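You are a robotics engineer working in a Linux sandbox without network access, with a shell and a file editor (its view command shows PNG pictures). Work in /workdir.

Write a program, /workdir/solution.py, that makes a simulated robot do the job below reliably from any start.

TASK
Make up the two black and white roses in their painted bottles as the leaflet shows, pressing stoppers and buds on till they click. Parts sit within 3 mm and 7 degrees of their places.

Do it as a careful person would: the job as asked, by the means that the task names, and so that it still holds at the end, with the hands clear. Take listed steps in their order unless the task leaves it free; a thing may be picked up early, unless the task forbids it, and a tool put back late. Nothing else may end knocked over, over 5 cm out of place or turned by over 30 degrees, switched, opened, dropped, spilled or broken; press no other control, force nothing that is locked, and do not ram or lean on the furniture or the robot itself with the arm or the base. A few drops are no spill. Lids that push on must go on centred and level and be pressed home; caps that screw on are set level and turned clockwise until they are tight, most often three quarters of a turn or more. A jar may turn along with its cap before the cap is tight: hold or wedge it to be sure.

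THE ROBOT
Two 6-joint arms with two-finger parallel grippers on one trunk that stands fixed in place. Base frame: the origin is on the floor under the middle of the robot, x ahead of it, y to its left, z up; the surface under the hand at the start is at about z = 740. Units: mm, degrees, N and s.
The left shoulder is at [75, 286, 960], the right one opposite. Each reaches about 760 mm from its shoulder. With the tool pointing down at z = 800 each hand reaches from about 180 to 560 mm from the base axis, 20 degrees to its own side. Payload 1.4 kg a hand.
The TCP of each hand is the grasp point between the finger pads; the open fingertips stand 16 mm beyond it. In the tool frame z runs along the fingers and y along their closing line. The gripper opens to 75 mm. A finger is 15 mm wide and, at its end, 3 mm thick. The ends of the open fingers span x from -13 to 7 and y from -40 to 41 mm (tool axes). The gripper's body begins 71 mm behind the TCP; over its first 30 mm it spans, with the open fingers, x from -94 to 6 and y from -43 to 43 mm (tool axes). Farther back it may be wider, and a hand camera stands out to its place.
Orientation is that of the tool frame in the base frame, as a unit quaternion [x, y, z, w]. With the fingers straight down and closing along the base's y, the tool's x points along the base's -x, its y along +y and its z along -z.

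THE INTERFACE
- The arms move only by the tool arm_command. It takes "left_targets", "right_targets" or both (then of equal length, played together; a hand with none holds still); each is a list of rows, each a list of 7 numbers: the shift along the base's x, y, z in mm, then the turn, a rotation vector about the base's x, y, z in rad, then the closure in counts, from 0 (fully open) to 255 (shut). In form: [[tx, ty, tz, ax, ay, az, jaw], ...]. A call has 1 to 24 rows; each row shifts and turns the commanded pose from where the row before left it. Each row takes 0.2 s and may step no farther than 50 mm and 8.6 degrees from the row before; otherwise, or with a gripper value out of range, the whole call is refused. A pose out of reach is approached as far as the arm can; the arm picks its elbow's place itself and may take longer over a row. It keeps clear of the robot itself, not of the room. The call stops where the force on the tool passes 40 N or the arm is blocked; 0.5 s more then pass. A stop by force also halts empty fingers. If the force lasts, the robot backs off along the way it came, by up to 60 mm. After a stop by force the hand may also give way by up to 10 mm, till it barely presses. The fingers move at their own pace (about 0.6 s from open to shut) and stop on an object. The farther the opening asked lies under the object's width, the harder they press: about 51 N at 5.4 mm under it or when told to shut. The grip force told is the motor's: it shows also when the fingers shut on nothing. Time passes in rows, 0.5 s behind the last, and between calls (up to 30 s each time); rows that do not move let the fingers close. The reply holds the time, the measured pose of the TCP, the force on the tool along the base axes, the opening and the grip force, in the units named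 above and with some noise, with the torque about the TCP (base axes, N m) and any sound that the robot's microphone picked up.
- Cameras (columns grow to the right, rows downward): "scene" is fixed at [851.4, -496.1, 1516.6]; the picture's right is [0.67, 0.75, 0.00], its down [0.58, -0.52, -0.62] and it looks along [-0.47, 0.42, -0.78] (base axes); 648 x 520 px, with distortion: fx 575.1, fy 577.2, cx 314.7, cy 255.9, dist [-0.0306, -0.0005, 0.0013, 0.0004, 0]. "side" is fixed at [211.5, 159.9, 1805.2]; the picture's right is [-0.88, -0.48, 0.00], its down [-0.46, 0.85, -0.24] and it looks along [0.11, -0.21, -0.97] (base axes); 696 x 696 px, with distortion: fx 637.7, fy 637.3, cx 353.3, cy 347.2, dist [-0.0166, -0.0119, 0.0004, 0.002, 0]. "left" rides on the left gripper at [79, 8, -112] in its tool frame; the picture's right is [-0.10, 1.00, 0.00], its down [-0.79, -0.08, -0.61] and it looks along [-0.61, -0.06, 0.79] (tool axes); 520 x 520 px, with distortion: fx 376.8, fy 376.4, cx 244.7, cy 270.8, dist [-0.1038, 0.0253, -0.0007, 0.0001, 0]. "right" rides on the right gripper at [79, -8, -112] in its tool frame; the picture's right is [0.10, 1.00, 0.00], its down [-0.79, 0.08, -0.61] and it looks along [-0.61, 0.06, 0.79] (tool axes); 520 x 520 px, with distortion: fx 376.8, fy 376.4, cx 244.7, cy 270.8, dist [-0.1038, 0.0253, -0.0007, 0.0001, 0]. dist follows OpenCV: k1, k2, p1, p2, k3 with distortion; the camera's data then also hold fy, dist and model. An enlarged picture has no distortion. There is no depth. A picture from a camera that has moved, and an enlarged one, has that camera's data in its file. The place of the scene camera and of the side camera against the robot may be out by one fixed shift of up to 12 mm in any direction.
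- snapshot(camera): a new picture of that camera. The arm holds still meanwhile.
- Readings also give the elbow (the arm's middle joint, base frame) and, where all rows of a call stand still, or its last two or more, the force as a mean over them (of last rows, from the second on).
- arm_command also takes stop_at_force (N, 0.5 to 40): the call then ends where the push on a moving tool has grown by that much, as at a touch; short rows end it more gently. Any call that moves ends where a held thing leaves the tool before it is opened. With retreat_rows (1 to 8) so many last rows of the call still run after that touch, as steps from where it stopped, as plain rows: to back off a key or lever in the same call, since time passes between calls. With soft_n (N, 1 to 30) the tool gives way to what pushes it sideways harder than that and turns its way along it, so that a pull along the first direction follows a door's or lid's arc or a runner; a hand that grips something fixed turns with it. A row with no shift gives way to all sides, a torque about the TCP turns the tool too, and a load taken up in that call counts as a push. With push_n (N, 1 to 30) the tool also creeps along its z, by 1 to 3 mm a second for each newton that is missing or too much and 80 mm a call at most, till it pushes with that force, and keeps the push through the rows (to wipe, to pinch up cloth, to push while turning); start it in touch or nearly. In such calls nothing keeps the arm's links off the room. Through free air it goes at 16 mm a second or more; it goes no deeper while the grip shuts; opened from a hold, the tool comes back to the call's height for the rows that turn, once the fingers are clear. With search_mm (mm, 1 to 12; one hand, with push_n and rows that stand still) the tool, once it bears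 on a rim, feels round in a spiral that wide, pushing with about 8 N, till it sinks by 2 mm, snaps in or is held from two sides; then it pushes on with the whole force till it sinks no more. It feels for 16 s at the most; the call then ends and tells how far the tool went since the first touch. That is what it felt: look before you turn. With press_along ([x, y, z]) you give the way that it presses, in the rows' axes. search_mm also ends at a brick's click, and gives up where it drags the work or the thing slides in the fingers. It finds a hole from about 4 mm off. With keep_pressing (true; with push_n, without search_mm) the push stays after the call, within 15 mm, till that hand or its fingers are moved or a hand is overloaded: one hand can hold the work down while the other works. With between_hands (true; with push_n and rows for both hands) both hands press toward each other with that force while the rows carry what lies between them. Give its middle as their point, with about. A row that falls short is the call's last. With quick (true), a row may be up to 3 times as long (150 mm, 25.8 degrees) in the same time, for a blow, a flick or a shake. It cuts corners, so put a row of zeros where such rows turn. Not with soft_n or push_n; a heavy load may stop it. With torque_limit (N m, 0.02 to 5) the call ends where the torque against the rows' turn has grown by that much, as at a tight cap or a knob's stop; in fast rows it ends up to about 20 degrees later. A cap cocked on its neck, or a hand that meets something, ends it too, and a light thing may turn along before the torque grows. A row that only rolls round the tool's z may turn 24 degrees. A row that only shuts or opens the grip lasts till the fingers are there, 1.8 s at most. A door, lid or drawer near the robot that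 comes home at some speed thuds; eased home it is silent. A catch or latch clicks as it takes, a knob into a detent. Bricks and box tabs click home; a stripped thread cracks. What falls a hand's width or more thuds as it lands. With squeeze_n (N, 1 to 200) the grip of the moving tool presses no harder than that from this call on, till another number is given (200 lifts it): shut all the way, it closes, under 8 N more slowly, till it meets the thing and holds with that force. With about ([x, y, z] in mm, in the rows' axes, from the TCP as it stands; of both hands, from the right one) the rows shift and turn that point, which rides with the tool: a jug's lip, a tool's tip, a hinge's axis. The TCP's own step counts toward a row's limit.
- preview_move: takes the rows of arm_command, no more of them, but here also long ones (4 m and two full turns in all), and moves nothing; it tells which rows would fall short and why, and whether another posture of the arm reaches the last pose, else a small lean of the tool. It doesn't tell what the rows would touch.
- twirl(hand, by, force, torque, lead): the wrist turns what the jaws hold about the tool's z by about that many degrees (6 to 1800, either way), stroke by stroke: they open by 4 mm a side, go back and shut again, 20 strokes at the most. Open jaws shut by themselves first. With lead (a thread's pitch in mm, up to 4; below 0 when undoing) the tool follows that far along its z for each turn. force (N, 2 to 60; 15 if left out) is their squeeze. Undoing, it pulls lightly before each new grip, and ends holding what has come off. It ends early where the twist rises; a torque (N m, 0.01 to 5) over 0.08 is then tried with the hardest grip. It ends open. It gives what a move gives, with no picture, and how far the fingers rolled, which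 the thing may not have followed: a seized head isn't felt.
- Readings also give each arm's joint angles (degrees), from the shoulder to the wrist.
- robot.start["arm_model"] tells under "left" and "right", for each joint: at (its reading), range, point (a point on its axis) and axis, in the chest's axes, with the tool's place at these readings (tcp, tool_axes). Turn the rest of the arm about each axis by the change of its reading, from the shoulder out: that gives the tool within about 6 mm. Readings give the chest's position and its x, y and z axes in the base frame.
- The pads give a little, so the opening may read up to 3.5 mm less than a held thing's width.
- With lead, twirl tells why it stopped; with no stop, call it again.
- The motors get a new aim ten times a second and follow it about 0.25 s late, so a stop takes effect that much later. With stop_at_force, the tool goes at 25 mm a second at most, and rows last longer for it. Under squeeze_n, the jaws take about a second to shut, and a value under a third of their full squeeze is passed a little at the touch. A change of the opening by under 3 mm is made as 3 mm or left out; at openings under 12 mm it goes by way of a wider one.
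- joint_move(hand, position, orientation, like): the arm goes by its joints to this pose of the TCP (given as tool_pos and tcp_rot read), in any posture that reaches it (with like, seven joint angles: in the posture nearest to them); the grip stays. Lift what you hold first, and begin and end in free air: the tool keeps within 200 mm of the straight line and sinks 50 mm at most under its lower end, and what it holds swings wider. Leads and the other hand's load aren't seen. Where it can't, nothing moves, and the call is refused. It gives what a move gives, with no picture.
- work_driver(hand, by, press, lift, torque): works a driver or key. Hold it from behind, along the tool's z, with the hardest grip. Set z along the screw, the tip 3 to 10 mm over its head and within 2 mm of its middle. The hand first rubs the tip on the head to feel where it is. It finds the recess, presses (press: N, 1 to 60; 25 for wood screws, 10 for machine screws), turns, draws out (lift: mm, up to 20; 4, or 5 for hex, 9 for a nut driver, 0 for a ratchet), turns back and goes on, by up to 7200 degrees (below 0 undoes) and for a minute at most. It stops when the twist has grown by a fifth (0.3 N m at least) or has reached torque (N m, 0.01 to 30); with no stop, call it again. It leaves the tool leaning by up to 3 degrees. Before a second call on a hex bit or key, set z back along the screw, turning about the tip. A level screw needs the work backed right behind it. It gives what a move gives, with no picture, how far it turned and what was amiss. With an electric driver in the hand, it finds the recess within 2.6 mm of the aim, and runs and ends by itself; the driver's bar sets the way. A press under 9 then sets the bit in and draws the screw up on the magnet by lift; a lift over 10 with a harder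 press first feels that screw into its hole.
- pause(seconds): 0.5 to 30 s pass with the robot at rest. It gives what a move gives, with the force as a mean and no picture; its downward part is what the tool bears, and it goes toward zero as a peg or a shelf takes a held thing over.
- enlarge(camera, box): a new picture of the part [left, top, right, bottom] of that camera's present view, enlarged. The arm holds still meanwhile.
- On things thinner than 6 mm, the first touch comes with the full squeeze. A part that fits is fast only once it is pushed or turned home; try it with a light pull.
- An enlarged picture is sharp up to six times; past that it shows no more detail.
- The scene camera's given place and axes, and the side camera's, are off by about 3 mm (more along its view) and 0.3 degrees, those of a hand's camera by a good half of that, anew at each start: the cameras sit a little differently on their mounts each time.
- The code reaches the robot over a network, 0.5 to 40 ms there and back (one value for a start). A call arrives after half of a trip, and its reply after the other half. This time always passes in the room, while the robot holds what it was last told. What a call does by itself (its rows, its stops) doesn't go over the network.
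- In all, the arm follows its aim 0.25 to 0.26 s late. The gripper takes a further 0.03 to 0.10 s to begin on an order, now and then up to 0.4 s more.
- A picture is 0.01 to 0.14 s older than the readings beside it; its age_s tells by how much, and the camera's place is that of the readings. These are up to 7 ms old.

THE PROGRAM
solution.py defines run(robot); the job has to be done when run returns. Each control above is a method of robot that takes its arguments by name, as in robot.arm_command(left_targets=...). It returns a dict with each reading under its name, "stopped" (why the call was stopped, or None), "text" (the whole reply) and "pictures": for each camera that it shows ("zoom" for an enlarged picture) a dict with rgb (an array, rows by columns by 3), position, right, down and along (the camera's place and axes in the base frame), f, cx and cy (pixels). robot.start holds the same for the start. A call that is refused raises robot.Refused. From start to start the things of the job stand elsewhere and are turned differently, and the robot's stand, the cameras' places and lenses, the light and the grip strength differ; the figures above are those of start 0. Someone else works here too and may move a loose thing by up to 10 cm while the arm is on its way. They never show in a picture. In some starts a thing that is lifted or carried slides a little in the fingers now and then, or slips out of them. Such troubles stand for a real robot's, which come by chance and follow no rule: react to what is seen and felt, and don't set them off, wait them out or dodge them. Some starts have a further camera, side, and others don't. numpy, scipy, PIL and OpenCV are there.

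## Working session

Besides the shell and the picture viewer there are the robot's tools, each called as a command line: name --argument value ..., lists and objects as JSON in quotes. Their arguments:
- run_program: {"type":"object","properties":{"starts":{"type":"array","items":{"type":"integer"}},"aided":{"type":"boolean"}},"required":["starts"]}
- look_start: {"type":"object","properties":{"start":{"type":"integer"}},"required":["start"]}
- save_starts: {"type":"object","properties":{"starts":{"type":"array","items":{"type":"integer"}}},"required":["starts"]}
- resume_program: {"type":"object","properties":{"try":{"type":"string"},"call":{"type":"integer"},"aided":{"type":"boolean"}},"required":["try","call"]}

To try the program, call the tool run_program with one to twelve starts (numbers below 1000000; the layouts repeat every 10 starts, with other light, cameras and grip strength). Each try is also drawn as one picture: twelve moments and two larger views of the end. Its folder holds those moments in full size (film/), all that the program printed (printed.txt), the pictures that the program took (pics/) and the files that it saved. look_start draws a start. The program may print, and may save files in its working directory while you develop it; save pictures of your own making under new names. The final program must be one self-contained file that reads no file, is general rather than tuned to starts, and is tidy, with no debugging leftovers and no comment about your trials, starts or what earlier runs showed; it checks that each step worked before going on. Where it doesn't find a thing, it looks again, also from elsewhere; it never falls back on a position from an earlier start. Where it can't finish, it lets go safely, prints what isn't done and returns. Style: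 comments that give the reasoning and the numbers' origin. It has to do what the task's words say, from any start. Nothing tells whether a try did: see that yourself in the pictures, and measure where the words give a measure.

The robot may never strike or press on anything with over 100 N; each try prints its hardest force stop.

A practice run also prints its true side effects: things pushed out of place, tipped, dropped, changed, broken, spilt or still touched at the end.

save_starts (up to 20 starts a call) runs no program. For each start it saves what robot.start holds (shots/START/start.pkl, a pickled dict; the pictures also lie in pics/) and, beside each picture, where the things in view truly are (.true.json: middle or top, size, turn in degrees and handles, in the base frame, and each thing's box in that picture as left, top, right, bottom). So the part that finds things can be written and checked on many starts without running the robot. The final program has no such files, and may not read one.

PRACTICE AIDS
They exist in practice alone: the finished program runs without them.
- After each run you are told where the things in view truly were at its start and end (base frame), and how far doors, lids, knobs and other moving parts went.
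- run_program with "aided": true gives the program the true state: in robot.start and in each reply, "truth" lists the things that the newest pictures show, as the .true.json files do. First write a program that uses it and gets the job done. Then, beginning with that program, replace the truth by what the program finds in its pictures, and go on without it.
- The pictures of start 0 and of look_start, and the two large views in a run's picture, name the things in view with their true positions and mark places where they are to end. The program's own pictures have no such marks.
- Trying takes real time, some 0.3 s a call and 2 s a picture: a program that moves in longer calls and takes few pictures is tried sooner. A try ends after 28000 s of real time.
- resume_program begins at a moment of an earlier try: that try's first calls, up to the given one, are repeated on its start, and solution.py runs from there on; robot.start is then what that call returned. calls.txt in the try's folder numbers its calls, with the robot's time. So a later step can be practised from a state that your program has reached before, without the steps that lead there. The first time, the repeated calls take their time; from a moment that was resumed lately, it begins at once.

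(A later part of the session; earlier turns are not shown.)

```bash
cd /workdir && cat src/i_survey.py src/j_bench.py src/k_find.py
```

```text
# --------------------------------------------------------------------------------------
# The survey: pictures of the whole bench from both hands, for calibrating and for finding.
# --------------------------------------------------------------------------------------

PARKED = np.array([-25, -5, 95, 75, 90, -25.0])     # out to its own side, high over the bench
REGION = np.array([[235, -480], [770, 480]])        # where things of the job can lie
# Till it has been looked at, the bench counts as solid up to the top of the tallest part, and
# the leaflet as standing at its nearest.
UNSEEN = [box((200, 1200), (-900, 900), (0, 875)),
          Solid([(x, y, z) for x, z in ((620, 740), (770, 1010), (1100, 1010), (1100, 740)) for y in (-350, 350)])]


def survey_postures(arm, space, count, focus, rng):
    """Postures that between them show all of the arm's half of the bench from several sides,
    and the surroundings of the focus best."""
    targets = rng.uniform([280, -40, 760], [700, 420, 760], (12000, 3)) * [1, arm.side, 1]
    q, cameras = arm.vantages(targets, (240, 380), rng)
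    keep = np.flatnonzero(cameras[:, 2, 3] > 960)
    keep = keep[space.gaps(q[keep]) > 20]
    q, cameras = q[keep], cameras[keep]
    x, y = grid(np.arange(*REGION[:, 0], 40), np.arange(-60, REGION[1, 1], 40))
    cells = np.c_[x, y * arm.side, np.full(len(x), 760)]
    seen = carry(inv(cameras), cells)
    across, down = np.moveaxis(seen[..., :2] / np.maximum(seen[..., 2:], 1), -1, 0)
    clear = (down > -0.66) & (np.abs(across) < 0.6) & ((down < -0.12) | (np.abs(across) < 0.22) & (down < 0.3))
    sights = unit(cameras[:, None, :3, 3] - cells)
    worth = clear * (sights[..., 2] > 0.5) * np.minimum(330 / norm(seen), 1) ** 2
    worth *= np.where(norm((cells - focus)[:, :2]) < 110, 3, 1)
    chosen, novelty = [], np.ones(len(q))
    for _ in range(count):
        best = np.argmax(worth.sum(1) * novelty)
        chosen.append(q[best])
        worth *= np.where(clear[best], 0.7 * np.minimum(0.2 + angle(sights, sights[best]) / 40, 1), 1)
        novelty = np.minimum(novelty, norm(q - q[best]) / 70)
    tour = [arm.q]
    while chosen:
        tour.append(chosen.pop(int(np.abs(np.array(chosen) - tour[-1]).max(1).argmin())))
    return tour[1:]


def survey(arms, solids, count, focus, rng):
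    views = []
    for arm, other in (arms, arms[::-1]):
        other.go(Space(other, solids, arm).path(PARKED), 0)
        space = Space(arm, solids, other)
        for q in survey_postures(arm, space, count, focus, rng):
            arm.go(space.path(q))
            views.append(arm.look())
    return views


# --------------------------------------------------------------------------------------
# The bench: the furniture and the parts.
# --------------------------------------------------------------------------------------

TABLE_TOP, BOARD_TOP = 740.0, 749.0
TABLE = box((200, 1300), (-900, 900), (600, TABLE_TOP))
# What has not been looked at counts as solid. On their way the arms also keep above the height of
# the small parts, since these may have been moved.
BEYOND = [box((200, 1300), (490, 900), (0, 875)), box((200, 1300), (-900, -490), (0, 875)), box((790, 1300), (-900, 900), (0, 1010))]
LOW_GROUND = box((200, 1300), (-900, 900), (600, BOARD_TOP + 28))
# The board and what is fixed on it, as measured in pictures from where the marble base first stands.
BOARD = box((-143, 150), (-360, 360), (-30, 0))
PEGS = [(x, side * y) for side in (1, -1) for x, y in ((5, 160), (-86, 160), (5, 240), (-86, 240), (96, 320), (5, 320), (-86, 320))]
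HOLDERS = {(PLATE, "black"): (120, 0, 3), (STEM, "black"): (100, 240, 3), (STEM, "white"): (100, -240, 3)}
BLOCKS = [box((108, 132), (-35, 35), (0, 17.7)), *(box((83, 117), (y - 17, y + 17), (0, 14.4)) for y in (240, -240))]
FITTINGS = [BOARD, *BLOCKS, *(turned([(4, 0), (4, 12)], peg, 6) for peg in PEGS)]


class Bench:
    def __init__(self):
        self.base = Part(BASE, "white")
        self.board = None           # the frame of the FITTINGS
        self.leaflet, self.clutter = UNSEEN[1], []
        self.parts = []             # in the leaflet's order
        self.add(PLATE, "black", self.base, pose(p=[*SLOT, BASE_HEIGHT - SLOT_DEPTH]))
        bottles = [self.add(kind, colour, self.base, pose(p=[*socket, BASE_HEIGHT - SOCKET_DEPTH]))
                   for kind, colour, socket in zip((TALL_BOTTLE, SHORT_BOTTLE), ("pink", "blue"), SOCKETS)]
        stems = [self.add(STEM, colour, host, pose(p=(host.kind.length - CORK) * Z))
                 for colour, host in zip(("black", "white"), bottles)]
        height = CAP_TOP
        for kind, *colours in ((SPRIG, "green", "green"), (SLEEVE, "green", "green"), (CALYX, "green", "green"),
                               (LARGE_CUP, "white", "black"), (MEDIUM_CUP, "black", "white"),
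                               (SMALL_CUP, "white", "black"), (BUD, "black", "white")):
            for colour, stem in zip(colours, stems):
                self.add(kind, colour, stem, pose(about(Z, 90), height * Z))
            height += kind.rise

    def add(self, kind, colour, host, seat):
        part = Part(kind, colour)
        part.host, part.seat = host, seat
        self.parts.append(part)
        return part

    def standing(self, without=()):
        """All parts whose place is known and that no hand holds."""
        return [part for part in [self.base, *self.parts] if part.T is not None and part.grip is None and part not in without]

    def screens(self, without=()):
        """What may hide a part from a camera."""
        return self.standing(without) + [block.at(self.board) for block in BLOCKS]

    def solids(self, without=()):
        return [TABLE, *BEYOND, self.leaflet, *self.clutter, *(solid.at(self.board) for solid in FITTINGS),
                *(solid for part in self.standing(without) for solid in part.solids())]

    def place_of(self, part):
        """The pose that a part is to have: along its host's axis, and turned as the base is."""
        host = part.host.T
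        return pose(swing(self.base.T[:3, 2], host[:3, 2]) @ self.base.T[:3, :3], host[:3, 3]) @ part.seat

    def travel(self, part):
        """How far it goes from the mouth of its hole, or the tip of the stem, to its place."""
        return part.host.kind.length - part.seat[2, 3]


# --------------------------------------------------------------------------------------
# Finding things. Every view votes with its colours on what fills each small cell of space;
# the outlines of a blob of cells tell which part it may be and how it lies; edges decide.
# --------------------------------------------------------------------------------------

CELL = 4.0
COLOURS = ("black", "white", "green", "pink", "blue", "yellow")
FOUND = 0.33        # the support that tells a part from chance edges, which reach about 0.2
LEAFLET_SLOPE, LEAFLET_WIDTH, LEAFLET_TOP = 60, 420, 1010


def views_of(views, point, radius, count):
    """The nearest views that have a ball round the point free of the robot, from differing sides."""
    ball = point + radius * np.vstack([np.eye(3), -np.eye(3)])
    shown = {}
    for view in views:
        pixels, depth = view.project(ball)
        shown[view] = (view.inside(pixels) & (depth > 50) & (sample(view.clear, pixels) > 0)).mean()
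    costs = {view: norm(view.eye - point) / share ** 2 for view, share in shown.items() if share > 0.6}
    chosen = []
    while costs and len(chosen) < count:
        chosen.append(min(costs, key=costs.get))
        costs = {view: cost * (1 + np.exp(-angle(view.eye - point, chosen[-1].eye - point) / 15))
                 for view, cost in costs.items() if view is not chosen[-1]}
    return chosen


def find_base(base, views):
    """Lay its outline over what looks white at the height of its top, then fit it either way round."""
    points = np.stack(grid(np.arange(230, 640, 12), np.arange(-300, 300, 12), [BASE_TOP]), 1)
    white = seen = 0
    for view in views:
        pixels, depth = view.project(points)
        shown = view.inside(pixels) & (depth > 50) & (sample(view.clear, pixels) > 0)
        white, seen = white + shown * sample(view.mask("white").astype(np.uint8), pixels).astype(int), seen + shown
    points = points[white > 0.55 * seen + 1]
    x, y, yaw = grid(np.arange(280, 590, 6), np.arange(-200, 200, 6), np.arange(-40, 41, 8))
    poses = pose(about(Z, yaw), np.c_[x, y, np.full(len(x), BOARD_TOP)])
    counts = (np.abs(carry(inv(poses), points)[..., :2]) < [45, 95]).all(2).sum(1)
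    best = counts >= counts.max() - 1
    middle = np.array([x[best].mean(), y[best].mean(), BOARD_TOP])
    tries = [Body(BASE.shape, pose(about(Z, yaw[best].mean() + half), middle)) for half in (0, 180)]
    for body in tries:
        fit([body], views_of(views, body.middle, 45, 7), [loose([10, 10, 1], 0.2, 4)], reach=14, starts=60, rounds=5)
    body = max(tries, key=lambda body: body.support)
    note("base", at=body.T[:3, 3], support=[body.support for body in tries])
    if body.support < FOUND:
        raise Trouble("the marble base is not in sight")
    base.T = body.T


def find_leaflet(points):
    """A wedge that holds the leaflet's stand, from the features printed on it."""
    points = points[(points[:, 0] > 560) & (np.abs(points[:, 1]) < 450) & (points[:, 2] > TABLE_TOP + 3)]
    on, normal = flat_patch(points, LEAFLET_SLOPE, 1.5, 8) if len(points) > 12 else (None, None)
    if normal is None:
        return UNSEEN[1]
    middle, along = points[on].mean(0), unit(np.cross(Z, normal))
    up = np.cross(normal, along)
    low, high = np.sort((points[on] - middle) @ along)[[0, -1]]
    ends = min(low - 8, high + 8 - LEAFLET_WIDTH), max(high + 8, low - 8 + LEAFLET_WIDTH)
    foot, top = ((z - middle[2]) / up[2] * up for z in (TABLE_TOP, LEAFLET_TOP))
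    note("leaflet", n=on.sum(), foot=middle + foot, span=[low, high], normal=normal * 100)
    return Solid([middle + end * along + corner for end in ends for corner in (foot, top, top - (top - foot)[2] * Z)])


def blobs(views, known):
    """The colour and the cells of each lump on the bench. known: colours and solids of things
    that are accounted for; where a view shows their colour in their place, it casts no vote."""
    axes = [np.arange(*ends, CELL) for ends in (*REGION.T, (TABLE_TOP + 4, TABLE_TOP + 54))]
    cells = np.stack(grid(*axes), 1).astype(np.float32)
    kinds = len(COLOURS)
    votes = np.zeros((len(cells), 2 * kinds + 2), np.uint8)      # for each colour, void for each, other, unseen
    for view in views:
        code = np.full(view.clear.shape, 2 * kinds, np.uint8)
        for n, colour in enumerate(COLOURS):
            explained = view.cover([solid for own, solid in known if own == colour])
            code[view.mask(colour)] = n + kinds * cv2.dilate(explained, np.ones((5, 5), np.uint8))[view.mask(colour)]
        code[view.clear == 0] = 2 * kinds + 1
        pixels, depth = view.project(cells)
        shown = np.flatnonzero(view.inside(pixels) & (depth > 50) & (depth < 750))
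        column, row = pixels[shown].round().astype(int).T
        votes[shown, code[row, column]] += 1
    total, out = votes[:, :-1].sum(1), []
    for n, colour in enumerate(COLOURS):
        filled = np.flatnonzero((votes[:, n] >= 3) & (votes[:, n] > 0.62 * (total - votes[:, n + kinds])))
        filled = filled[clearance([solid for _, solid in known], cells[filled, None], 0.0, 5.0) > 2]
        block = np.zeros([len(axis) for axis in axes], bool)
        block.flat[filled] = True
        labels = ndimage.label(block, np.ones((3, 3, 3)))[0].ravel()[filled]
        out += [(colour, cells[filled[labels == k]].astype(float)) for k in np.flatnonzero(np.bincount(labels) >= 6)]
    return out


def touching_planes(views, colour, cells, reach):
    """Planes through the cameras that touch the blob's outline in their pictures, as outward
    normals and offsets from the origin."""
    middle, planes = cells.mean(0), []
    ways = ring(1, 0, 12)[:, :2]
    for view in views_of(views, middle, 12, 8):
        pixels, depth = view.project(cells)
        core = np.zeros(view.clear.shape, np.uint8)
        cv2.fillConvexPoly(core, cv2.convexHull(pixels.round().astype(np.int32)), 1)
        near = cv2.distanceTransform(1 - core, cv2.DIST_L2, 3) < reach * view.f / depth.mean()
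        mask = (view.mask(colour, reach > 20) & near).astype(np.uint8) * view.clear
        mask = cv2.morphologyEx(mask, cv2.MORPH_OPEN, np.ones((3, 3)))
        labels = cv2.connectedComponents(mask)[1]
        shown = np.argwhere(np.isin(labels, labels[(core & mask) > 0]))[:, ::-1]
        if len(shown) < 12:
            continue
        tips = shown[(shown @ ways.T).argmax(0)]
        normals = unit(np.cross(view.rays(tips + ways @ [[0, 1], [-1, 0]] + 0.5 * ways), view.rays(tips + 0.5 * ways)))
        # Where the robot or the picture's border cuts the outline off, it is not the thing's own.
        whole = view.inside(tips + 2 * ways) & (sample(view.clear, tips + 2 * ways) > 0)
        planes.append(np.c_[normals, normals @ view.eye][whole])
    return np.vstack(planes + [np.zeros((0, 4))])


def poses_between(kind, planes, middle, rng, count=3):
    """A few differing poses in which a part touches the planes best, each with its misfit."""
    normals, offsets = planes[:, :3], planes[:, 3] - planes[:, :3] @ middle
    rim = kind.rim - kind.shape.middle

    def misfits(R):
        gaps = offsets - ((normals @ R).astype(np.float32) @ rim.T.astype(np.float32)).max(2)
        shift = np.zeros((len(R), 3))
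        for width in (20, 5, 2.5, 1.5):
            weight = 1 / (1 + ((gaps - shift @ normals.T) / width) ** 2)
            H = (weight @ (normals[:, :, None] * normals[:, None]).reshape(-1, 9)).reshape(-1, 3, 3) + 1e-3 * np.eye(3)
            shift = np.linalg.solve(H, ((weight * gaps) @ normals)[..., None])[..., 0]
        return np.log1p(((gaps - shift @ normals.T) / 1.5) ** 2).mean(1), shift

    R = np.concatenate([about(Z, np.arange(0, 360, 6)), Rotation.random(700, random_state=0).as_matrix()])
    costs, out = misfits(R)[0], []
    for _ in range(count):
        best = R[costs.argmin()]
        costs[kind.apart(R, best) < 35] = np.inf
        for width in (10, 4):
            tries = turn(rng.normal(size=(60, 3)) * width * (np.arange(60) > 0)[:, None]) @ best
            cost, shift = misfits(tries)
            best = tries[cost.argmin()]
        out.append((cost.min(), pose(best, middle + shift[cost.argmin()] - best @ kind.shape.middle)))
    return out


def fit_part(part, views, others, shift=2.0, tilt=6.0):
    """Fit one part from about its pose. Petals and facets are tried at several turns."""
    period = part.kind.period if part.kind.period < 180 else 0
    tries = [Body(part.shape, part.T @ pose(about(Z, spin)), part.tint) for spin in np.arange(0, period or 1, 20)]
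    for body in tries:
        fit([body], views, [loose(shift, tilt, 10, body.T)], others, reach=2 * shift + 1, starts=12)
    best = max(tries, key=lambda body: body.support)
    part.T, part.support, part.supports, part.seen = best.T, best.support, best.supports, best.seen


def explain(bench, views, colour, cells, kinds, reach, rng):
    """Parts of the given kinds that the blob might be, each fitted to the edges."""
    if not kinds or np.ptp(cells, axis=0).max() > 170:
        return []
    # The cells end below a bottle's neck.
    planes = touching_planes(views, colour, cells, 85 if colour in ("pink", "blue") else reach)
    if len(planes) < 18:
        return []
    options = sorted(((cost, kind, T) for kind in kinds for cost, T in poses_between(kind, planes, cells.mean(0), rng)),
                     key=lambda option: option[0])
    guesses = [Part(kind, colour, T) for cost, kind, T in options[:4] if cost < min(options[0][0] + 0.35, 1.5 + reach / 35)]
    for guess in guesses:
        fit_part(guess, views_of(views, guess.middle, 0.7 * guess.shape.radius, 6), bench.screens())
    note("lump", colour=colour, at=cells.mean(0), cells=len(cells), best=str([(o[1].name, round(float(o[0]), 2)) for o in options[:2]]), fits=str([(g.kind.name, round(float(g.support), 2)) for g in guesses]))
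    return guesses


def find_parts(bench, views, wanted):
    """Look for the wanted parts in the views; those not found are left without a pose."""
    rng = np.random.default_rng(0)
    for part in wanted:
        part.T = None
    for part in wanted:
        if (part.kind, part.colour) in HOLDERS:
            part.T = bench.board @ pose(p=HOLDERS[part.kind, part.colour])
            fit_part(part, views_of(views, part.middle, 20, 6), bench.screens([part]), 1.5, 1.5)
            note("in holder", part, support=part.support)
            part.T = part.T if part.support > FOUND else None
    known = [("white", bench.leaflet)] + [(part.colour, solid) for part in bench.standing() for solid in part.solids()]
    lumps = blobs(views, known)
    # Thin leaves fill no cells, so for what is still missing the outline is followed farther out.
    for reach in (14, 40):
        guesses = []
        for lump in lumps:
            kinds = {part.kind for part in wanted if part.T is None and part.colour == lump[0]}
            guesses += [(guess, lump) for guess in explain(bench, views, *lump, kinds, reach, rng)]
        for guess, lump in sorted(guesses, key=lambda entry: -entry[0].support):
            free = [part for part in wanted if part.T is None and (part.kind, part.colour) == (guess.kind, guess.colour)]
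            if free and guess.support > FOUND and any(lump is other for other in lumps):
                free[0].T, free[0].support = guess.T, guess.support
                lumps = [other for other in lumps if other is not lump and norm(other[1].mean(0) - guess.middle) > 0.7 * guess.shape.radius]
    # Of two like parts, the one that lies farther left goes on the left rose.
    for one, two in itertools.combinations([part for part in wanted if part.T is not None], 2):
        if str(one) == str(two) and one.middle[1] < two.middle[1]:
            one.T, two.T = two.T, one.T
    # Whatever else is big enough to be real is kept clear of. Blobs come out too large and too
    # tall, and those along the near border are the floor beyond the table's edge.
    boxes = [box(*np.percentile(cells, [3, 97], 0).T.clip(None, 780) + [0, 0.1]) for _, cells in lumps if len(cells) > 400]
    middles = np.array([part.middle for part in bench.standing()])
    bench.clutter = [solid for solid in boxes if solid.distance(middles).min() > 25 and solid.low[0] > REGION[0, 0]]
```

```bash
cd /workdir && cat src/l_grip.py
```

```text
# --------------------------------------------------------------------------------------
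# Choosing a grip. Thousands of random ones are sifted by reach and by clearance.
# --------------------------------------------------------------------------------------

HOVER = 14.0        # mm over its hole or the stem's tip at which a part is first looked at
LET_GO = 6.0        # mm by which the fingers open to let go
LIFT = 45.0         # mm by which a part is raised from the bench before it is carried


def backed(T, distance):
    """Tool poses drawn back along the fingers."""
    return shifted(T, -distance * T[..., :3, 2])


class Plan:
    """How one arm takes a part and where it lets go of it.

    grasp: the tool in the part's frame.  opening: of the fingers as they come.  goal: the part's
    pose at the end.  drop: how far above its place it must be let go for the fingers to stay
    clear; None if it is only set aside, to be gripped anew.
    """

    def __init__(self, cost, arm, hold, grasp, opening, goal, drop=None):
        self.cost, self.arm, self.hold, self.grasp = cost, arm, hold, grasp
        self.opening, self.goal, self.drop = opening, goal, drop


class Planner:
    """Plans for one part on the bench as it stands."""

    def __init__(self, bench, arms, part, rng):
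        self.bench, self.arms, self.part, self.kind, self.rng = bench, arms, part, part.kind, rng
        self.solids = bench.solids([part])
        self.floors = [solid for solid in self.solids if solid.high[2] < BOARD_TOP + 3]
        self.things = [solid for solid in self.solids if solid not in self.floors]

    @staticmethod
    def strain(arm, poses):
        """A cost for little room at the joints' ends, which corrections need; inf out of reach."""
        q = arm.errors.joints(poses)
        room = np.minimum(q - np.maximum(arm.limits[:, 0], [-180, -180, 45, -180, 0, -180]), arm.limits[:, 1] - q).min(-1)
        return np.where(Space(arm, []).within_limits(q), np.maximum(18 - room, 0), np.inf)

    @staticmethod
    def gaps(arm, poses, solids, opening):
        q = arm.errors.joints(poses)
        return Space(arm, solids, gap=opening).gaps(q.reshape(-1, 6), 12.0).reshape(q.shape[:-1])

    def access(self, arm, poses, opening):
        """A cost for little room round the fingers as they come to tool poses; inf if there is none."""
        room, height = np.zeros(len(poses)), self.gaps(arm, poses, self.floors, opening)
        rows = np.flatnonzero(height > 0.5)
        way = [backed(poses[rows], d) for d in (0, 8, 20, 45, 70)] + [shifted(poses[rows], d * Z) for d in (20, LIFT)]
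        room[rows] = self.gaps(arm, np.stack(way), self.things, opening).min(0)
        return np.where(room > 1, 40 / np.maximum(room, 1) + 12 / np.maximum(height, 0.5), np.inf)

    def takes(self, arm, hold, T, grasps, costs, enough):
        """The rows of the grasps that work on the part at T, with their openings and costs."""
        picks = T @ grasps
        costs = costs + 0.7 * self.strain(arm, picks) + 0.1 * angle(picks[:, :3, 2], -Z)
        order = np.argsort(costs)[:np.isfinite(costs).sum()]
        beside = [hull for n, hull in enumerate(self.kind.hulls) if n != hold.hull]
        found = np.zeros((0, 3))
        # In a tight spot the fingers open less, and may brush a leaf of the part itself.
        for spare, tested, room in ((16, 4 * enough, 1), (16, 12 * enough, 1), (7, 30 * enough, -1)):
            rows, opening = np.setdiff1d(order[:tested], found[:, 0]), min(hold.width + spare, OPEN)
            for hulls, gap, need in ((beside, hold.width, room), (beside, opening, room), ([self.kind.hulls[hold.hull]], opening, 2)):
                hand = hand_spheres(gap, arm.side)
                rows = rows[clearance(hulls, carry(grasps[rows], hand[:, :3]), hand[:, 3]) > need]
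            totals = costs[rows] + self.access(arm, picks[rows], opening) + 16 - spare
            found = np.vstack([found, np.c_[rows, np.full(len(rows), opening), totals][np.isfinite(totals)]])
            if len(found) >= enough:
                break
        return found[:, 0].astype(int), found[:, 1], found[:, 2]

    def placings(self, arm, hold, grasps, costs, T=None):
        """Plans that bring the part to its place: from the pose T, or as it is held if there is none."""
        travel = self.bench.travel(self.part)
        step = {PLATE: 0, SPRIG: 180}.get(self.kind, 1)         # between the turns that it may have
        goals = self.bench.place_of(self.part) @ pose(about(Z, step * self.rng.integers(360, size=len(grasps))))
        places = goals @ grasps
        costs = costs + 1.5 * self.strain(arm, np.stack([places, shifted(places, (travel + HOVER) * Z)])).sum(0)
        if T is None:
            rows = np.argsort(costs)[:min(np.isfinite(costs).sum(), 150)]
            openings, costs, need = 0 * rows, costs[rows], -0.5
        else:
            (rows, openings, costs), need = self.takes(arm, hold, T, grasps, costs, 40), 1
        heights, opening = np.r_[0.5:14:2, np.linspace(15, travel + HOVER, 2 + int(travel / 12))], hold.width + LET_GO
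        clear = self.gaps(arm, shifted(places[rows], heights[:, None, None] * Z), self.solids, opening) > need
        drops = heights[np.argmax(np.logical_and.accumulate(clear[::-1])[::-1], 0)]
        leaving = np.stack([backed(shifted(places[rows], drops[:, None] * Z), d) for d in (8, 20, 45)])
        good = clear[-1] & (drops < min(travel - 6, 13 - need)) & (self.gaps(arm, leaving, self.solids, opening).min(0) > need - 0.5)
        return [Plan(costs[i] + 1.2 * drops[i], arm, hold, grasps[rows[i]], openings[i], goals[rows[i]], drops[i])
                for i in np.flatnonzero(good)]

    def direct(self, T):
        """The best plan that takes the part from T straight to its place, or None."""
        plans = [plan for hold, arm in itertools.product(self.kind.holds, self.arms)
                 for plan in self.placings(arm, hold, *hold.grasps(self.rng, 6000, False), T)]
        return min(plans, key=lambda plan: plan.cost, default=None)

    def set_downs(self, arm, hold, grasps, openings, costs):
        """Plans that leave the part, held by one of the grasps, at rest on a free spot of the board."""
        rng, count = self.rng, 12000
        rests = np.vstack([-Z, self.kind.rests])
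        # The fingers have to come from above, and lie about level with each other.
        odds = (grasps[:, :3, 2] @ rests.T > 0.35) * np.exp(-(grasps[:, :3, 1] @ rests.T / 0.2) ** 2) + 1e-9
        odds[:, 0] *= 5
        which, rest = np.unravel_index(rng.choice(odds.size, count, p=odds.ravel() / odds.sum()), odds.shape)
        downs = rests[rest]
        R = about(Z, rng.uniform(0, 360, count)) @ swing(downs, -Z)
        spots = carry(self.bench.board, rng.uniform([-95, -320, 0.8], [110, 320, 0.8], (count, 3)))
        spots -= R @ self.kind.shape.middle * [1, 1, 0] + np.outer((R[:, 2] @ self.kind.rim.T).min(1), Z)
        goals = pose(R, spots)
        puts = goals @ grasps[which]
        costs = costs[which] + 0.7 * self.strain(arm, puts) + 0.1 * angle(puts[:, :3, 2], -Z)
        # The more room it has there, the more ways there are to grip it.
        rows = np.flatnonzero(np.isfinite(costs))
        room = clearance([solid for solid in self.things if solid.high[2] > BOARD_TOP], carry(goals[rows], self.kind.skin), 0.0)
        costs[rows] += np.where(room > 8, 30 - room, np.inf)
        plans = []
        for upright in (True, False):
            own = np.where((R[:, 2, 2] > 0.99) == upright, costs + rng.uniform(0, 15, count), np.inf)
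            rows = np.argsort(own)[:min(np.isfinite(own).sum(), 200)]
            totals = costs[rows] + self.access(arm, puts[rows], hold.width + LET_GO)
            plans += [Plan(total, arm, hold, grasps[which[row]], openings[which[row]], goals[row])
                      for row, total in zip(rows, totals) if total < np.inf][:12]
        return plans

    def best_set_down(self, plans):
        """The plan after which the part is easiest to put in its place, or else nearest upright."""
        plans.sort(key=lambda plan: plan.cost + 0.2 * angle(plan.goal[:3, 2], Z))
        scored = []
        for plan in plans[:24]:
            after = self.direct(plan.goal)
            scored.append((plan.cost + (after.cost if after else 200 + angle(plan.goal[:3, 2], Z)), plan))
            if sum(score < 200 for score, _ in scored) >= 3:
                break
        if not scored:
            raise Trouble("no grip reaches the %s" % self.part)
        return min(scored, key=lambda entry: entry[0])[1]

    def plan(self):
        part = self.part
        if self.kind is SLEEVE:
            # Its ends are alike: whichever suits better is the top.
            ends = [(self.direct(T), T) for T in (part.T, part.T @ SLEEVE.end_over_end)]
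            part.T = min(ends, key=lambda end: end[0].cost if end[0] else 999 - end[1][2, 2])[1]
        plan = self.direct(part.T)
        if plan:
            return plan
        plans = []
        for hold, arm in itertools.product(self.kind.holds, self.arms):
            grasps, costs = hold.grasps(self.rng, 12000, True)
            rows, openings, costs = self.takes(arm, hold, part.T, grasps, costs, 150)
            plans += self.set_downs(arm, hold, grasps[rows], openings, costs) if len(rows) else []
        return self.best_set_down(plans)

    def onward(self, arm, hold, to_place):
        """A plan for the part as the arm now holds it."""
        grasps = np.tile(inv(self.part.grip), (400, 1, 1))
        plans = self.placings(arm, hold, grasps, np.zeros(400)) if to_place else []
        if plans:
            return min(plans, key=lambda plan: plan.cost)
        return self.best_set_down(self.set_downs(arm, hold, grasps[:1], [0], np.zeros(1)))
```

```bash
cd /workdir && cat src/m_work.py
```

```text
# --------------------------------------------------------------------------------------
# The work: looking, taking a part, putting it in its place and checking it there.
# --------------------------------------------------------------------------------------

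POISE = 2.5         # mm over its hole or the stem's tip at which a part is finally lined up


class Job:
    def __init__(self, robot):
        self.arms = [Arm(robot, "left"), Arm(robot, "right")]
        self.bench = Bench()
        self.rng = np.random.default_rng(0)
        self.plan = None

    # ---- moving about ----

    def other(self, arm):
        return self.arms[arm is self.arms[0]]

    def space(self, arm, others_way=()):
        other, solids = self.other(arm), self.bench.solids() + [LOW_GROUND]
        if other.held:
            solids += [hull.at(other.tool @ other.held.grip) for hull in other.held.kind.hulls]
        load = carry(arm.held.grip, arm.held.kind.skin) if arm.held else None
        return Space(arm, solids, other, load=load, others_way=others_way)

    def move(self, arm, q, rest=4):
        for margin in (14, 25, 25):
            if arm.go(self.space(arm).path(q, margin), rest):
                return
        raise Trouble("the %s arm is stopped on its way" % arm.name)

    def park(self, arm):
        if np.abs(arm.q - PARKED).max() > 4:
            self.move(arm, PARKED, 0)

    def back_off(self, arm):
        """Draw an empty hand back along its fingers, or raise a full one, till it is in free air."""
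        way = Z if arm.held else -arm.tool[:3, 2]
        poses = shifted(arm.tool, np.outer(np.arange(0, 130, 10), way))
        gaps = self.space(arm).gaps(arm.errors.joints(poses))
        steps = np.argmax(np.minimum(gaps, 10))
        if steps:
            arm.glide(poses[steps], 3)

    # ---- looking ----

    def look(self, arm, point=None, width=None):
        view = arm.look(point, width)
        view.screens += self.other(arm).solids()
        return view

    def watch(self, arm, points, rate, ignore=(), others_way=()):
        """Take a hand to where its camera sees the points. rate gives a cost to each direction
        from which it might look."""
        middle, other = points.mean(0), self.other(arm)
        q, cameras = arm.vantages(np.tile(middle, (8000, 1)), (180, 380), self.rng)
        space = self.space(arm, others_way)
        valid = space.within_limits(q)
        q, eyes = q[valid], cameras[valid, :3, 3]
        costs = rate(unit(eyes - middle)) + 0.07 * norm(eyes - middle) + 0.04 * np.abs(q - arm.q).max(1)
        order = np.argsort(costs)[:1200]
        order = order[space.gaps(q[order]) > 16][:40]
        screens = self.bench.solids(ignore) + other.solids()
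        centres, radii = Space(other, []).spheres(other.q)
        for i in order:
            hidden = np.any([solid.hides(eyes[i], points, 1.0) for solid in screens if solid.distance(middle) > 1], 0)
            offsets = centres[radii > 13] - eyes[i]
            in_line = norm(np.cross(offsets, unit(middle - eyes[i]))) < radii[radii > 13]
            costs[i] += 80 * hidden.mean() + 80 * (in_line & (norm(offsets) < norm(middle - eyes[i]))).any()
        for i in sorted(order, key=costs.__getitem__)[:4]:
            try:
                return self.move(arm, q[i])
            except Trouble:
                continue
        raise Trouble("the %s hand finds no place to look from" % arm.name)

    def first_look(self):
        """Survey the bench, calibrate both arms on it and find everything."""
        bench = self.bench
        # The base is rich in features that both hands can see, and it is where exactness counts.
        views = survey(self.arms, UNSEEN, 19, bench.base.last_seen, self.rng)
        points = adjust(self.arms, views, feature_tracks(views))
        balance_colours(self.arms, views)
        for view in views:
            view.doubt = 0.4
        find_base(bench.base, views)
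        bench.board, bench.leaflet = bench.base.T, find_leaflet(points)
        find_parts(bench, views, bench.parts)
        note("survey", views=views, points=points)

    def search(self, part):
        """Survey the bench anew, from other places, for a part that is not where it was."""
        bench = self.bench
        views = survey(self.arms, bench.solids() + UNSEEN[:1], 15, part.last_seen, self.rng)
        before = bench.base.T
        find_base(bench.base, views)
        for other in bench.parts:
            if other.done:
                other.T = bench.base.T @ inv(before) @ other.T
        find_parts(bench, views, [other for other in bench.parts if not other.done])
        note("survey", views=views, missing=str([str(p) for p in bench.parts if p.T is None]))
        # Of two like parts, one is as good as the other.
        for other in bench.parts:
            if part.T is None and str(other) == str(part) and not other.done:
                part.T, other.T = other.T, None
        if part.T is None:
            raise Trouble("the %s is not in sight" % part)

    def lost(self, part):
        part.last_seen, part.T = part.middle, None
        return Trouble("the %s is not where it should be" % part)

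    def inspect(self, part):
        """Look at a loose part closely, from several sides."""
        arm = self.arms[int(part.middle[1] < 0)]
        self.park(self.other(arm))
        ways = [[-0.6, 1, 1.3], [-0.6, -1, 1.3]]
        if part.kind is BUD:
            # Only its ends, a hole and a spiral, tell clearly which way it lies.
            ways = [Z, part.T[:3, 2] + 0.6 * Z, 0.6 * Z - part.T[:3, 2]]
        views = []
        for way in ways:
            self.watch(arm, carry(part.T, part.kind.skin[:8]), lambda sights: 0.8 * angle(sights, way), [part])
            views.append(self.look(arm, part.middle, 2 * part.shape.radius + 30))
        ends = [np.eye(4), BUD.end_over_end] if part.kind is BUD else [np.eye(4)]
        tries = [Part(part.kind, part.colour, part.T @ end) for end in ends]
        for guess in tries:
            fit_part(guess, views, self.bench.screens([part]), 2.5)
        best = max(tries, key=lambda guess: guess.support)
        note("inspect", best, *views, support=[guess.support for guess in tries], moved=best.middle - part.middle, tilt=angle(best.T[:3, 2], Z))
        if best.support < FOUND:
            raise self.lost(part)
        part.T = best.T

    # ---- taking ----

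    def approach(self, arm, part, grasp, opening):
        """Bring the fingers to a pose on the part, looking once more on the way."""
        self.park(self.other(arm))
        arm.set_gap(opening, 0)
        ways = arm.errors.joints(backed(part.T @ grasp, np.arange(45, 140, 10)[:, None]))
        self.move(arm, ways[np.argmax(np.minimum(self.space(arm).gaps(ways), 10))])
        before = part.T
        view = self.look(arm, part.middle, 2 * part.shape.radius + 25)
        fit([part], [view], [loose([2, 2, 0.7], 2, 4)], self.bench.screens([part]), reach=5)
        note("approach", part, view, support=part.support, seen=part.seen, moved=step_to(before, part.T))
        if part.support < 0.8 * FOUND and part.seen[0] > 0.15:
            part.T = before
            raise self.lost(part)
        arm.glide(backed(part.T @ grasp, 2), 2)
        arm.settle(part.T @ grasp, 10 * Z, 1.0, tries=10)
        note("at grasp", miss=step_to(arm.tool, part.T @ grasp))

    def take(self, part, plan):
        arm, width = plan.arm, plan.hold.width
        self.approach(arm, part, plan.grasp, plan.opening)
        arm.set_gap(0, 8, squeeze_n=part.kind.squeeze)
        note("shut", gap=arm.gap, grip=arm.grip)
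        if not width - 5 < arm.gap < width + 3:
            arm.set_gap(plan.opening)
            raise Trouble("the fingers did not close on the %s" % part)
        arm.held, arm.held_gap, part.grip = part, arm.gap, inv(arm.tool) @ part.T
        part.grip[1, 3] -= carry(part.grip, np.mean(plan.hold.heights) * Z)[1]      # the fingers centre it
        miss = step_to(self.mouth_pose(part), part.T)
        arm.glide(shifted(arm.tool, (HOVER - miss[2] if norm(miss[:2]) < 8 else LIFT) * Z))

    def grip_spread(self, arm, scale):
        """Between flat pads a part can slide, and swing about the closing line, more than anything else."""
        axes = block_diag(*[arm.tool[:3, :3]] * 2)
        return axes @ np.diag((scale * np.array([2.5, 1, 2.5, 3, 6, 3])) ** 2) @ axes.T

    def check_grip(self, arm):
        """See how the part lies in the fingers. False if it cannot be made out."""
        part, tool = arm.held, arm.tool
        part.T = tool @ part.grip
        view = self.look(arm, part.middle, 2 * part.shape.radius + 30)
        view.doubt = 0.3
        tries = []
        for slide, swung in [(0, 0), *itertools.product((0, 8), (20, -20, 40, -40)), (8, 0), (16, 0)]:
            slid = pose(about(Y, swung), (TIP - 5) * Z - slide * tool[2, :3]) @ pose(p=(5 - TIP) * Z)
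            tries.append(Body(part.shape, tool @ slid @ part.grip, part.tint))
            fit(tries[-1:], [view], [self.grip_spread(arm, 1)], reach=6)
            if tries[0].support > 0.5:
                break
        best = max(tries, key=lambda body: body.support + 0.08 * (body is tries[0]))
        moved = step_to(part.grip, inv(tool) @ best.T)
        if best.support > 0.8 * FOUND:
            part.T, part.grip = best.T, inv(tool) @ best.T
        note("grip", part, view, support=[tries[0].support, best.support], seen=best.seen, moved=moved, gap=arm.gap)
        return best.support > 0.8 * FOUND

    def let_go(self, arm):
        part, arm.held = arm.held, None
        part.T, part.grip = arm.tool @ part.grip, None
        arm.set_gap(arm.gap + LET_GO + 1, 4)
        arm.glide(backed(arm.tool, 45))

    def set_aside(self, arm, plan, height=0.0):
        part = arm.held
        goal = shifted(plan.goal @ inv(part.grip), height * Z)
        self.park(self.other(arm))
        self.move(arm, arm.errors.joints(shifted(goal, LIFT * Z)), 0)
        arm.glide(shifted(goal, 1 * Z), 2)
        arm.settle(goal, part.grip[:3, 3], (3, 3, 1), tries=6)
        self.let_go(arm)
        part.T = plan.goal

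    # ---- putting in place ----

    def mouth_pose(self, part):
        """The pose nearest to its present one in which the part's foot is just at its hole's mouth."""
        place = self.bench.place_of(part)
        R = swing(part.T[:3, 2], place[:3, 2]) @ part.T[:3, :3]
        if part.kind.period == 180:
            R = place[:3, :3] @ about(Z, 0 if R[:, 0] @ place[:3, 0] > 0 else 180)
        return pose(R, carry(place, self.bench.travel(part) * Z))

    def host_spread(self, host):
        return loose(1.5, 0.15, 0.4) if host.kind is BASE else loose([2, 2, 1], 0.8, 0.01)

    def measure(self, arm, part, first):
        """Find a held part and its host against each other, in both hands' pictures. Returns how
        far the part is from the mouth."""
        part.T, host = arm.tool @ part.grip, part.host
        mouth = self.mouth_pose(part)[:3, 3]
        top = carry(part.T, min(part.kind.length, 45) * Z)
        width = max(norm(top - mouth) + 26, np.ptp(part.shape.vertices[:, :2]) + 16)
        views = [self.look(looker, (top + mouth) / 2 - 7 * Z, width) for looker in (arm, self.other(arm))]
        # The onlooker stands still, so its view is the fixed one.
        views[0].doubt, views[1].doubt = 1.2, 0.1
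        before = part.T, host.T
        fit([part, host], views, [self.grip_spread(arm, 1 if first else 0.5), self.host_spread(host)],
            self.bench.screens([host]), reach=6, starts=30)
        note("measure", part, *views, support=[*part.supports, *host.supports], seen=[*part.seen, *host.seen],
             moved=step_to(before[0], part.T), host=step_to(before[1], host.T), off=step_to(self.mouth_pose(part), part.T))
        for thing in (part, host):
            if thing.support < FOUND:
                part.T, host.T = before
                raise Trouble("the %s is not where it should be" % thing)
        part.grip = inv(arm.tool) @ part.T
        return step_to(self.mouth_pose(part), part.T)

    def bring(self, arm, part, plan):
        """Carry the part over its place, with the other hand looking on from the side."""
        place = plan.goal @ inv(part.grip)
        self.park(self.other(arm))
        self.move(arm, arm.errors.joints(shifted(place, (self.bench.travel(part) + HOVER) * Z)))
        part.T = arm.tool @ part.grip
        mouth = self.mouth_pose(part)[:3, 3]
        own = unit((carry(arm.tool @ arm.errors.mount, 0 * Z) - mouth) * [1, 1, 0])
        slope = 35 if part.host.kind is BASE else 15

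        def rate(ways):
            return 60 * (unit(ways * [1, 1, 0]) @ own) ** 2 + 0.4 * np.abs(90 - angle(ways, Z) - slope)

        points = mouth + np.outer([1.5, 8, HOVER, HOVER + 6], Z)
        self.watch(self.other(arm), points, rate, [part.host], arm.line_to(place, spacing=35))

    def enter(self, arm, part):
        """Line the part up just over the mouth and dip it in. True if it went in."""
        within, turned_within = (0.25, (1, 1, 0.4)) if part.kind is PLATE else (0.6, (1.3, 1.3, 2.0))
        for attempt in range(6):
            miss = self.measure(arm, part, attempt == 0)
            mouth = self.mouth_pose(part)
            # The shoulder joint alone makes the dip, for then no other joint can stick or jump.
            down = arm.errors.chain.jacobian(arm.q + arm.errors.bend(arm.q), mouth[:3, 3])[:3, 1]
            slack = 1.5 + 0.2 * attempt
            if miss[2] < POISE + 2 and norm(miss[:3] - down * miss[2] / down[2]) < slack * within \
                    and (np.abs(miss[3:]) < slack * np.array(turned_within)).all():
                break
            goal = shifted(mouth, POISE * down / down[2]) @ inv(part.grip)
            if norm(step_to(arm.tool, goal)[:3]) > 8:
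                arm.glide(shifted(goal, 2 * Z), 1)
            ok = arm.settle(goal, part.grip[:3, 3], (within, within, 1.0), turned_within, down)
            arm.play([], 2)
            note("settled", ok=ok, miss=step_to(arm.tool @ part.grip, goal @ part.grip))
        else:
            return False
        dip = np.eye(6)[1] * (miss[2] + 7) / -down[2]
        arm.play([arm.centred() + share * dip + np.eye(6)[1] * arm.lags(arm.q).mean(0) for share in np.linspace(0, 1, 5)], 3)
        note("dipped", force=arm.force, off=step_to(mouth, arm.tool @ part.grip))
        miss = self.measure(arm, part, False)
        return miss[2] < -2.5 and norm(miss[:2]) < 2.5

    def put_in(self, arm, part, plan):
        self.bring(arm, part, plan)
        for _ in range(4):
            if self.enter(arm, part):
                break
            arm.glide(shifted(self.mouth_pose(part), 9 * Z) @ inv(part.grip))
        else:
            raise Trouble("the %s would not go in" % part)
        seat = shifted(self.mouth_pose(part), -self.bench.travel(part) * part.host.T[:3, 2])
        goal = shifted(seat, plan.drop * Z) @ inv(part.grip)
        if norm(step_to(arm.tool, goal)[:3]) > 2:
            arm.glide(goal, spacing=5)
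        note("down", force=arm.force, off=step_to(seat, arm.tool @ part.grip), click=arm.clicked)
        self.let_go(arm)
        part.T = seat

    def check(self, arm, part):
        """See from two sides that the part sits in its place."""
        other, host = self.other(arm), part.host
        own = unit((carry(arm.tool @ arm.errors.mount, 0 * Z) - part.middle) * [1, 1, 0])
        self.watch(other, carry(part.T, part.kind.skin[:10]), lambda ways: 40 * (unit(ways * [1, 1, 0]) @ own) ** 2
                   + 0.4 * np.abs(angle(ways, Z) - 60), [part, host])
        views = [self.look(looker, part.middle, 2 * part.shape.radius + 40) for looker in (arm, other)]
        before = host.T
        fit([part, host], views, [loose([1.5, 1.5, 3], 3, 6), self.host_spread(host)], self.bench.screens([part, host]), reach=6, starts=30)
        miss = step_to(self.mouth_pose(part), part.T) + np.r_[self.bench.travel(part) * host.T[:3, 2], 0, 0, 0]
        note("check", part, *views, support=[*part.supports, *host.supports], seen=[*part.seen, *host.seen], off=miss, host=step_to(before, host.T), tilt=angle(part.T[:3, 2], Z))
        if host.support < FOUND:
            host.T = before
        if part.support < 0.8 * FOUND:
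            raise self.lost(part)
        if norm(miss[:2]) > 3 or miss[2] > (8 if part.kind in (STEM, BUD) else 3.5) or norm(miss[3:]) > 6:
            raise Trouble("the %s does not sit right" % part)

    def press(self, part):
        """Press a stopper home by its stem, or a bud with the fingertips on its top. The fingers
        lean so that the wrist's axes pass through the line of the force."""
        pinch, count = part.kind is STEM, 3000
        spot, tip = ((CAP_TOP + 14) * Z, TIP * Z) if pinch else ((BUD.length + 2.5) * Z, [4, 0, TIP])
        R = about(Z, self.rng.uniform(0, 360, count)) @ about(Y, self.rng.uniform(-15, -9, count)) @ FLIP
        grasps, opening, options = pose(R, spot - R @ tip), 20 * pinch, []
        planner = Planner(self.bench, self.arms, part, self.rng)
        for arm in self.arms:
            costs = planner.strain(arm, part.T @ grasps) + planner.strain(arm, backed(part.T @ grasps, 45))
            rows = np.argsort(costs)[:min(np.isfinite(costs).sum(), 300)]
            _, points, axes = arm.errors.chain.frames(arm.errors.chain.inverse(part.T @ grasps[rows]))
            levers = np.abs(np.cross(axes, carry(part.T, spot) - points)[..., 2])
            totals = costs[rows] + levers @ [0, 0.03, 0, 0.5, 0.5, 0.5] + planner.access(arm, part.T @ grasps[rows], opening)
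            options += [(total, arm, row) for total, row in zip(totals, rows) if total < np.inf]
        if not options:
            raise Trouble("no hand reaches the %s to press it" % part)
        cost, arm, row = min(options, key=lambda option: option[0])
        note("press plan", arm=arm.name, cost=cost, q=arm.errors.joints(part.T @ grasps[row]))
        self.approach(arm, part, grasps[row], opening)
        if pinch:
            arm.set_gap(0, 5, squeeze_n=200)
        clicked = arm.push_down(carry(part.T, spot), 36)
        arm.set_gap(opening)
        arm.glide(backed(arm.tool, 45))
        self.check(arm, part)
        return clicked

    # ---- the whole of one part ----

    def advance(self, part):
        """Take the part one stage further; it is done when it sits in its place."""
        arm = next((arm for arm in self.arms if arm.held), None)
        fresh = arm is None
        if fresh:
            if part.T is None:
                self.search(part)
            self.inspect(part)
            self.plan = Planner(self.bench, self.arms, part, self.rng).plan()
            arm = self.plan.arm
            note("plan", part, arm=arm.name, pitch=np.degrees(np.arctan2(self.plan.grasp[2, 0], -self.plan.grasp[2, 2])), width=self.plan.hold.width, opening=self.plan.opening, drop=self.plan.drop, cost=self.plan.cost, goal=self.plan.goal[:3, 3], tilt=angle(self.plan.goal[:3, 2], Z))
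            self.take(part, self.plan)
        known = self.check_grip(arm)
        slid = step_to(inv(self.plan.grasp), part.grip)
        if not (fresh and known and norm(slid[:3]) < 4 and norm(slid[3:]) < 8):
            self.plan = Planner(self.bench, self.arms, part, self.rng).onward(arm, self.plan.hold, known and fresh)
            note("replan", drop=self.plan.drop, cost=self.plan.cost, goal=self.plan.goal[:3, 3], slid=slid)
        if self.plan.drop is None:
            return self.set_aside(arm, self.plan, 0 if known else 8)
        self.put_in(arm, part, self.plan)
        self.check(arm, part)
        if part.kind in (STEM, BUD) and not any(self.press(part) for _ in range(3)):
            raise Trouble("the %s would not click" % part)
        part.done = True

    def work(self):
        for part in self.bench.parts:
            for _ in range(9):
                if part.done:
                    break
                note("attempt", part)
                try:
                    self.advance(part)
                except Trouble as trouble:
                    print("trouble:", trouble)
                    note("TROUBLE", what=str(trouble))
                    for arm in self.arms:
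                        self.back_off(arm)
            if not part.done:
                raise Trouble("the %s could not be put in its place" % part)
```

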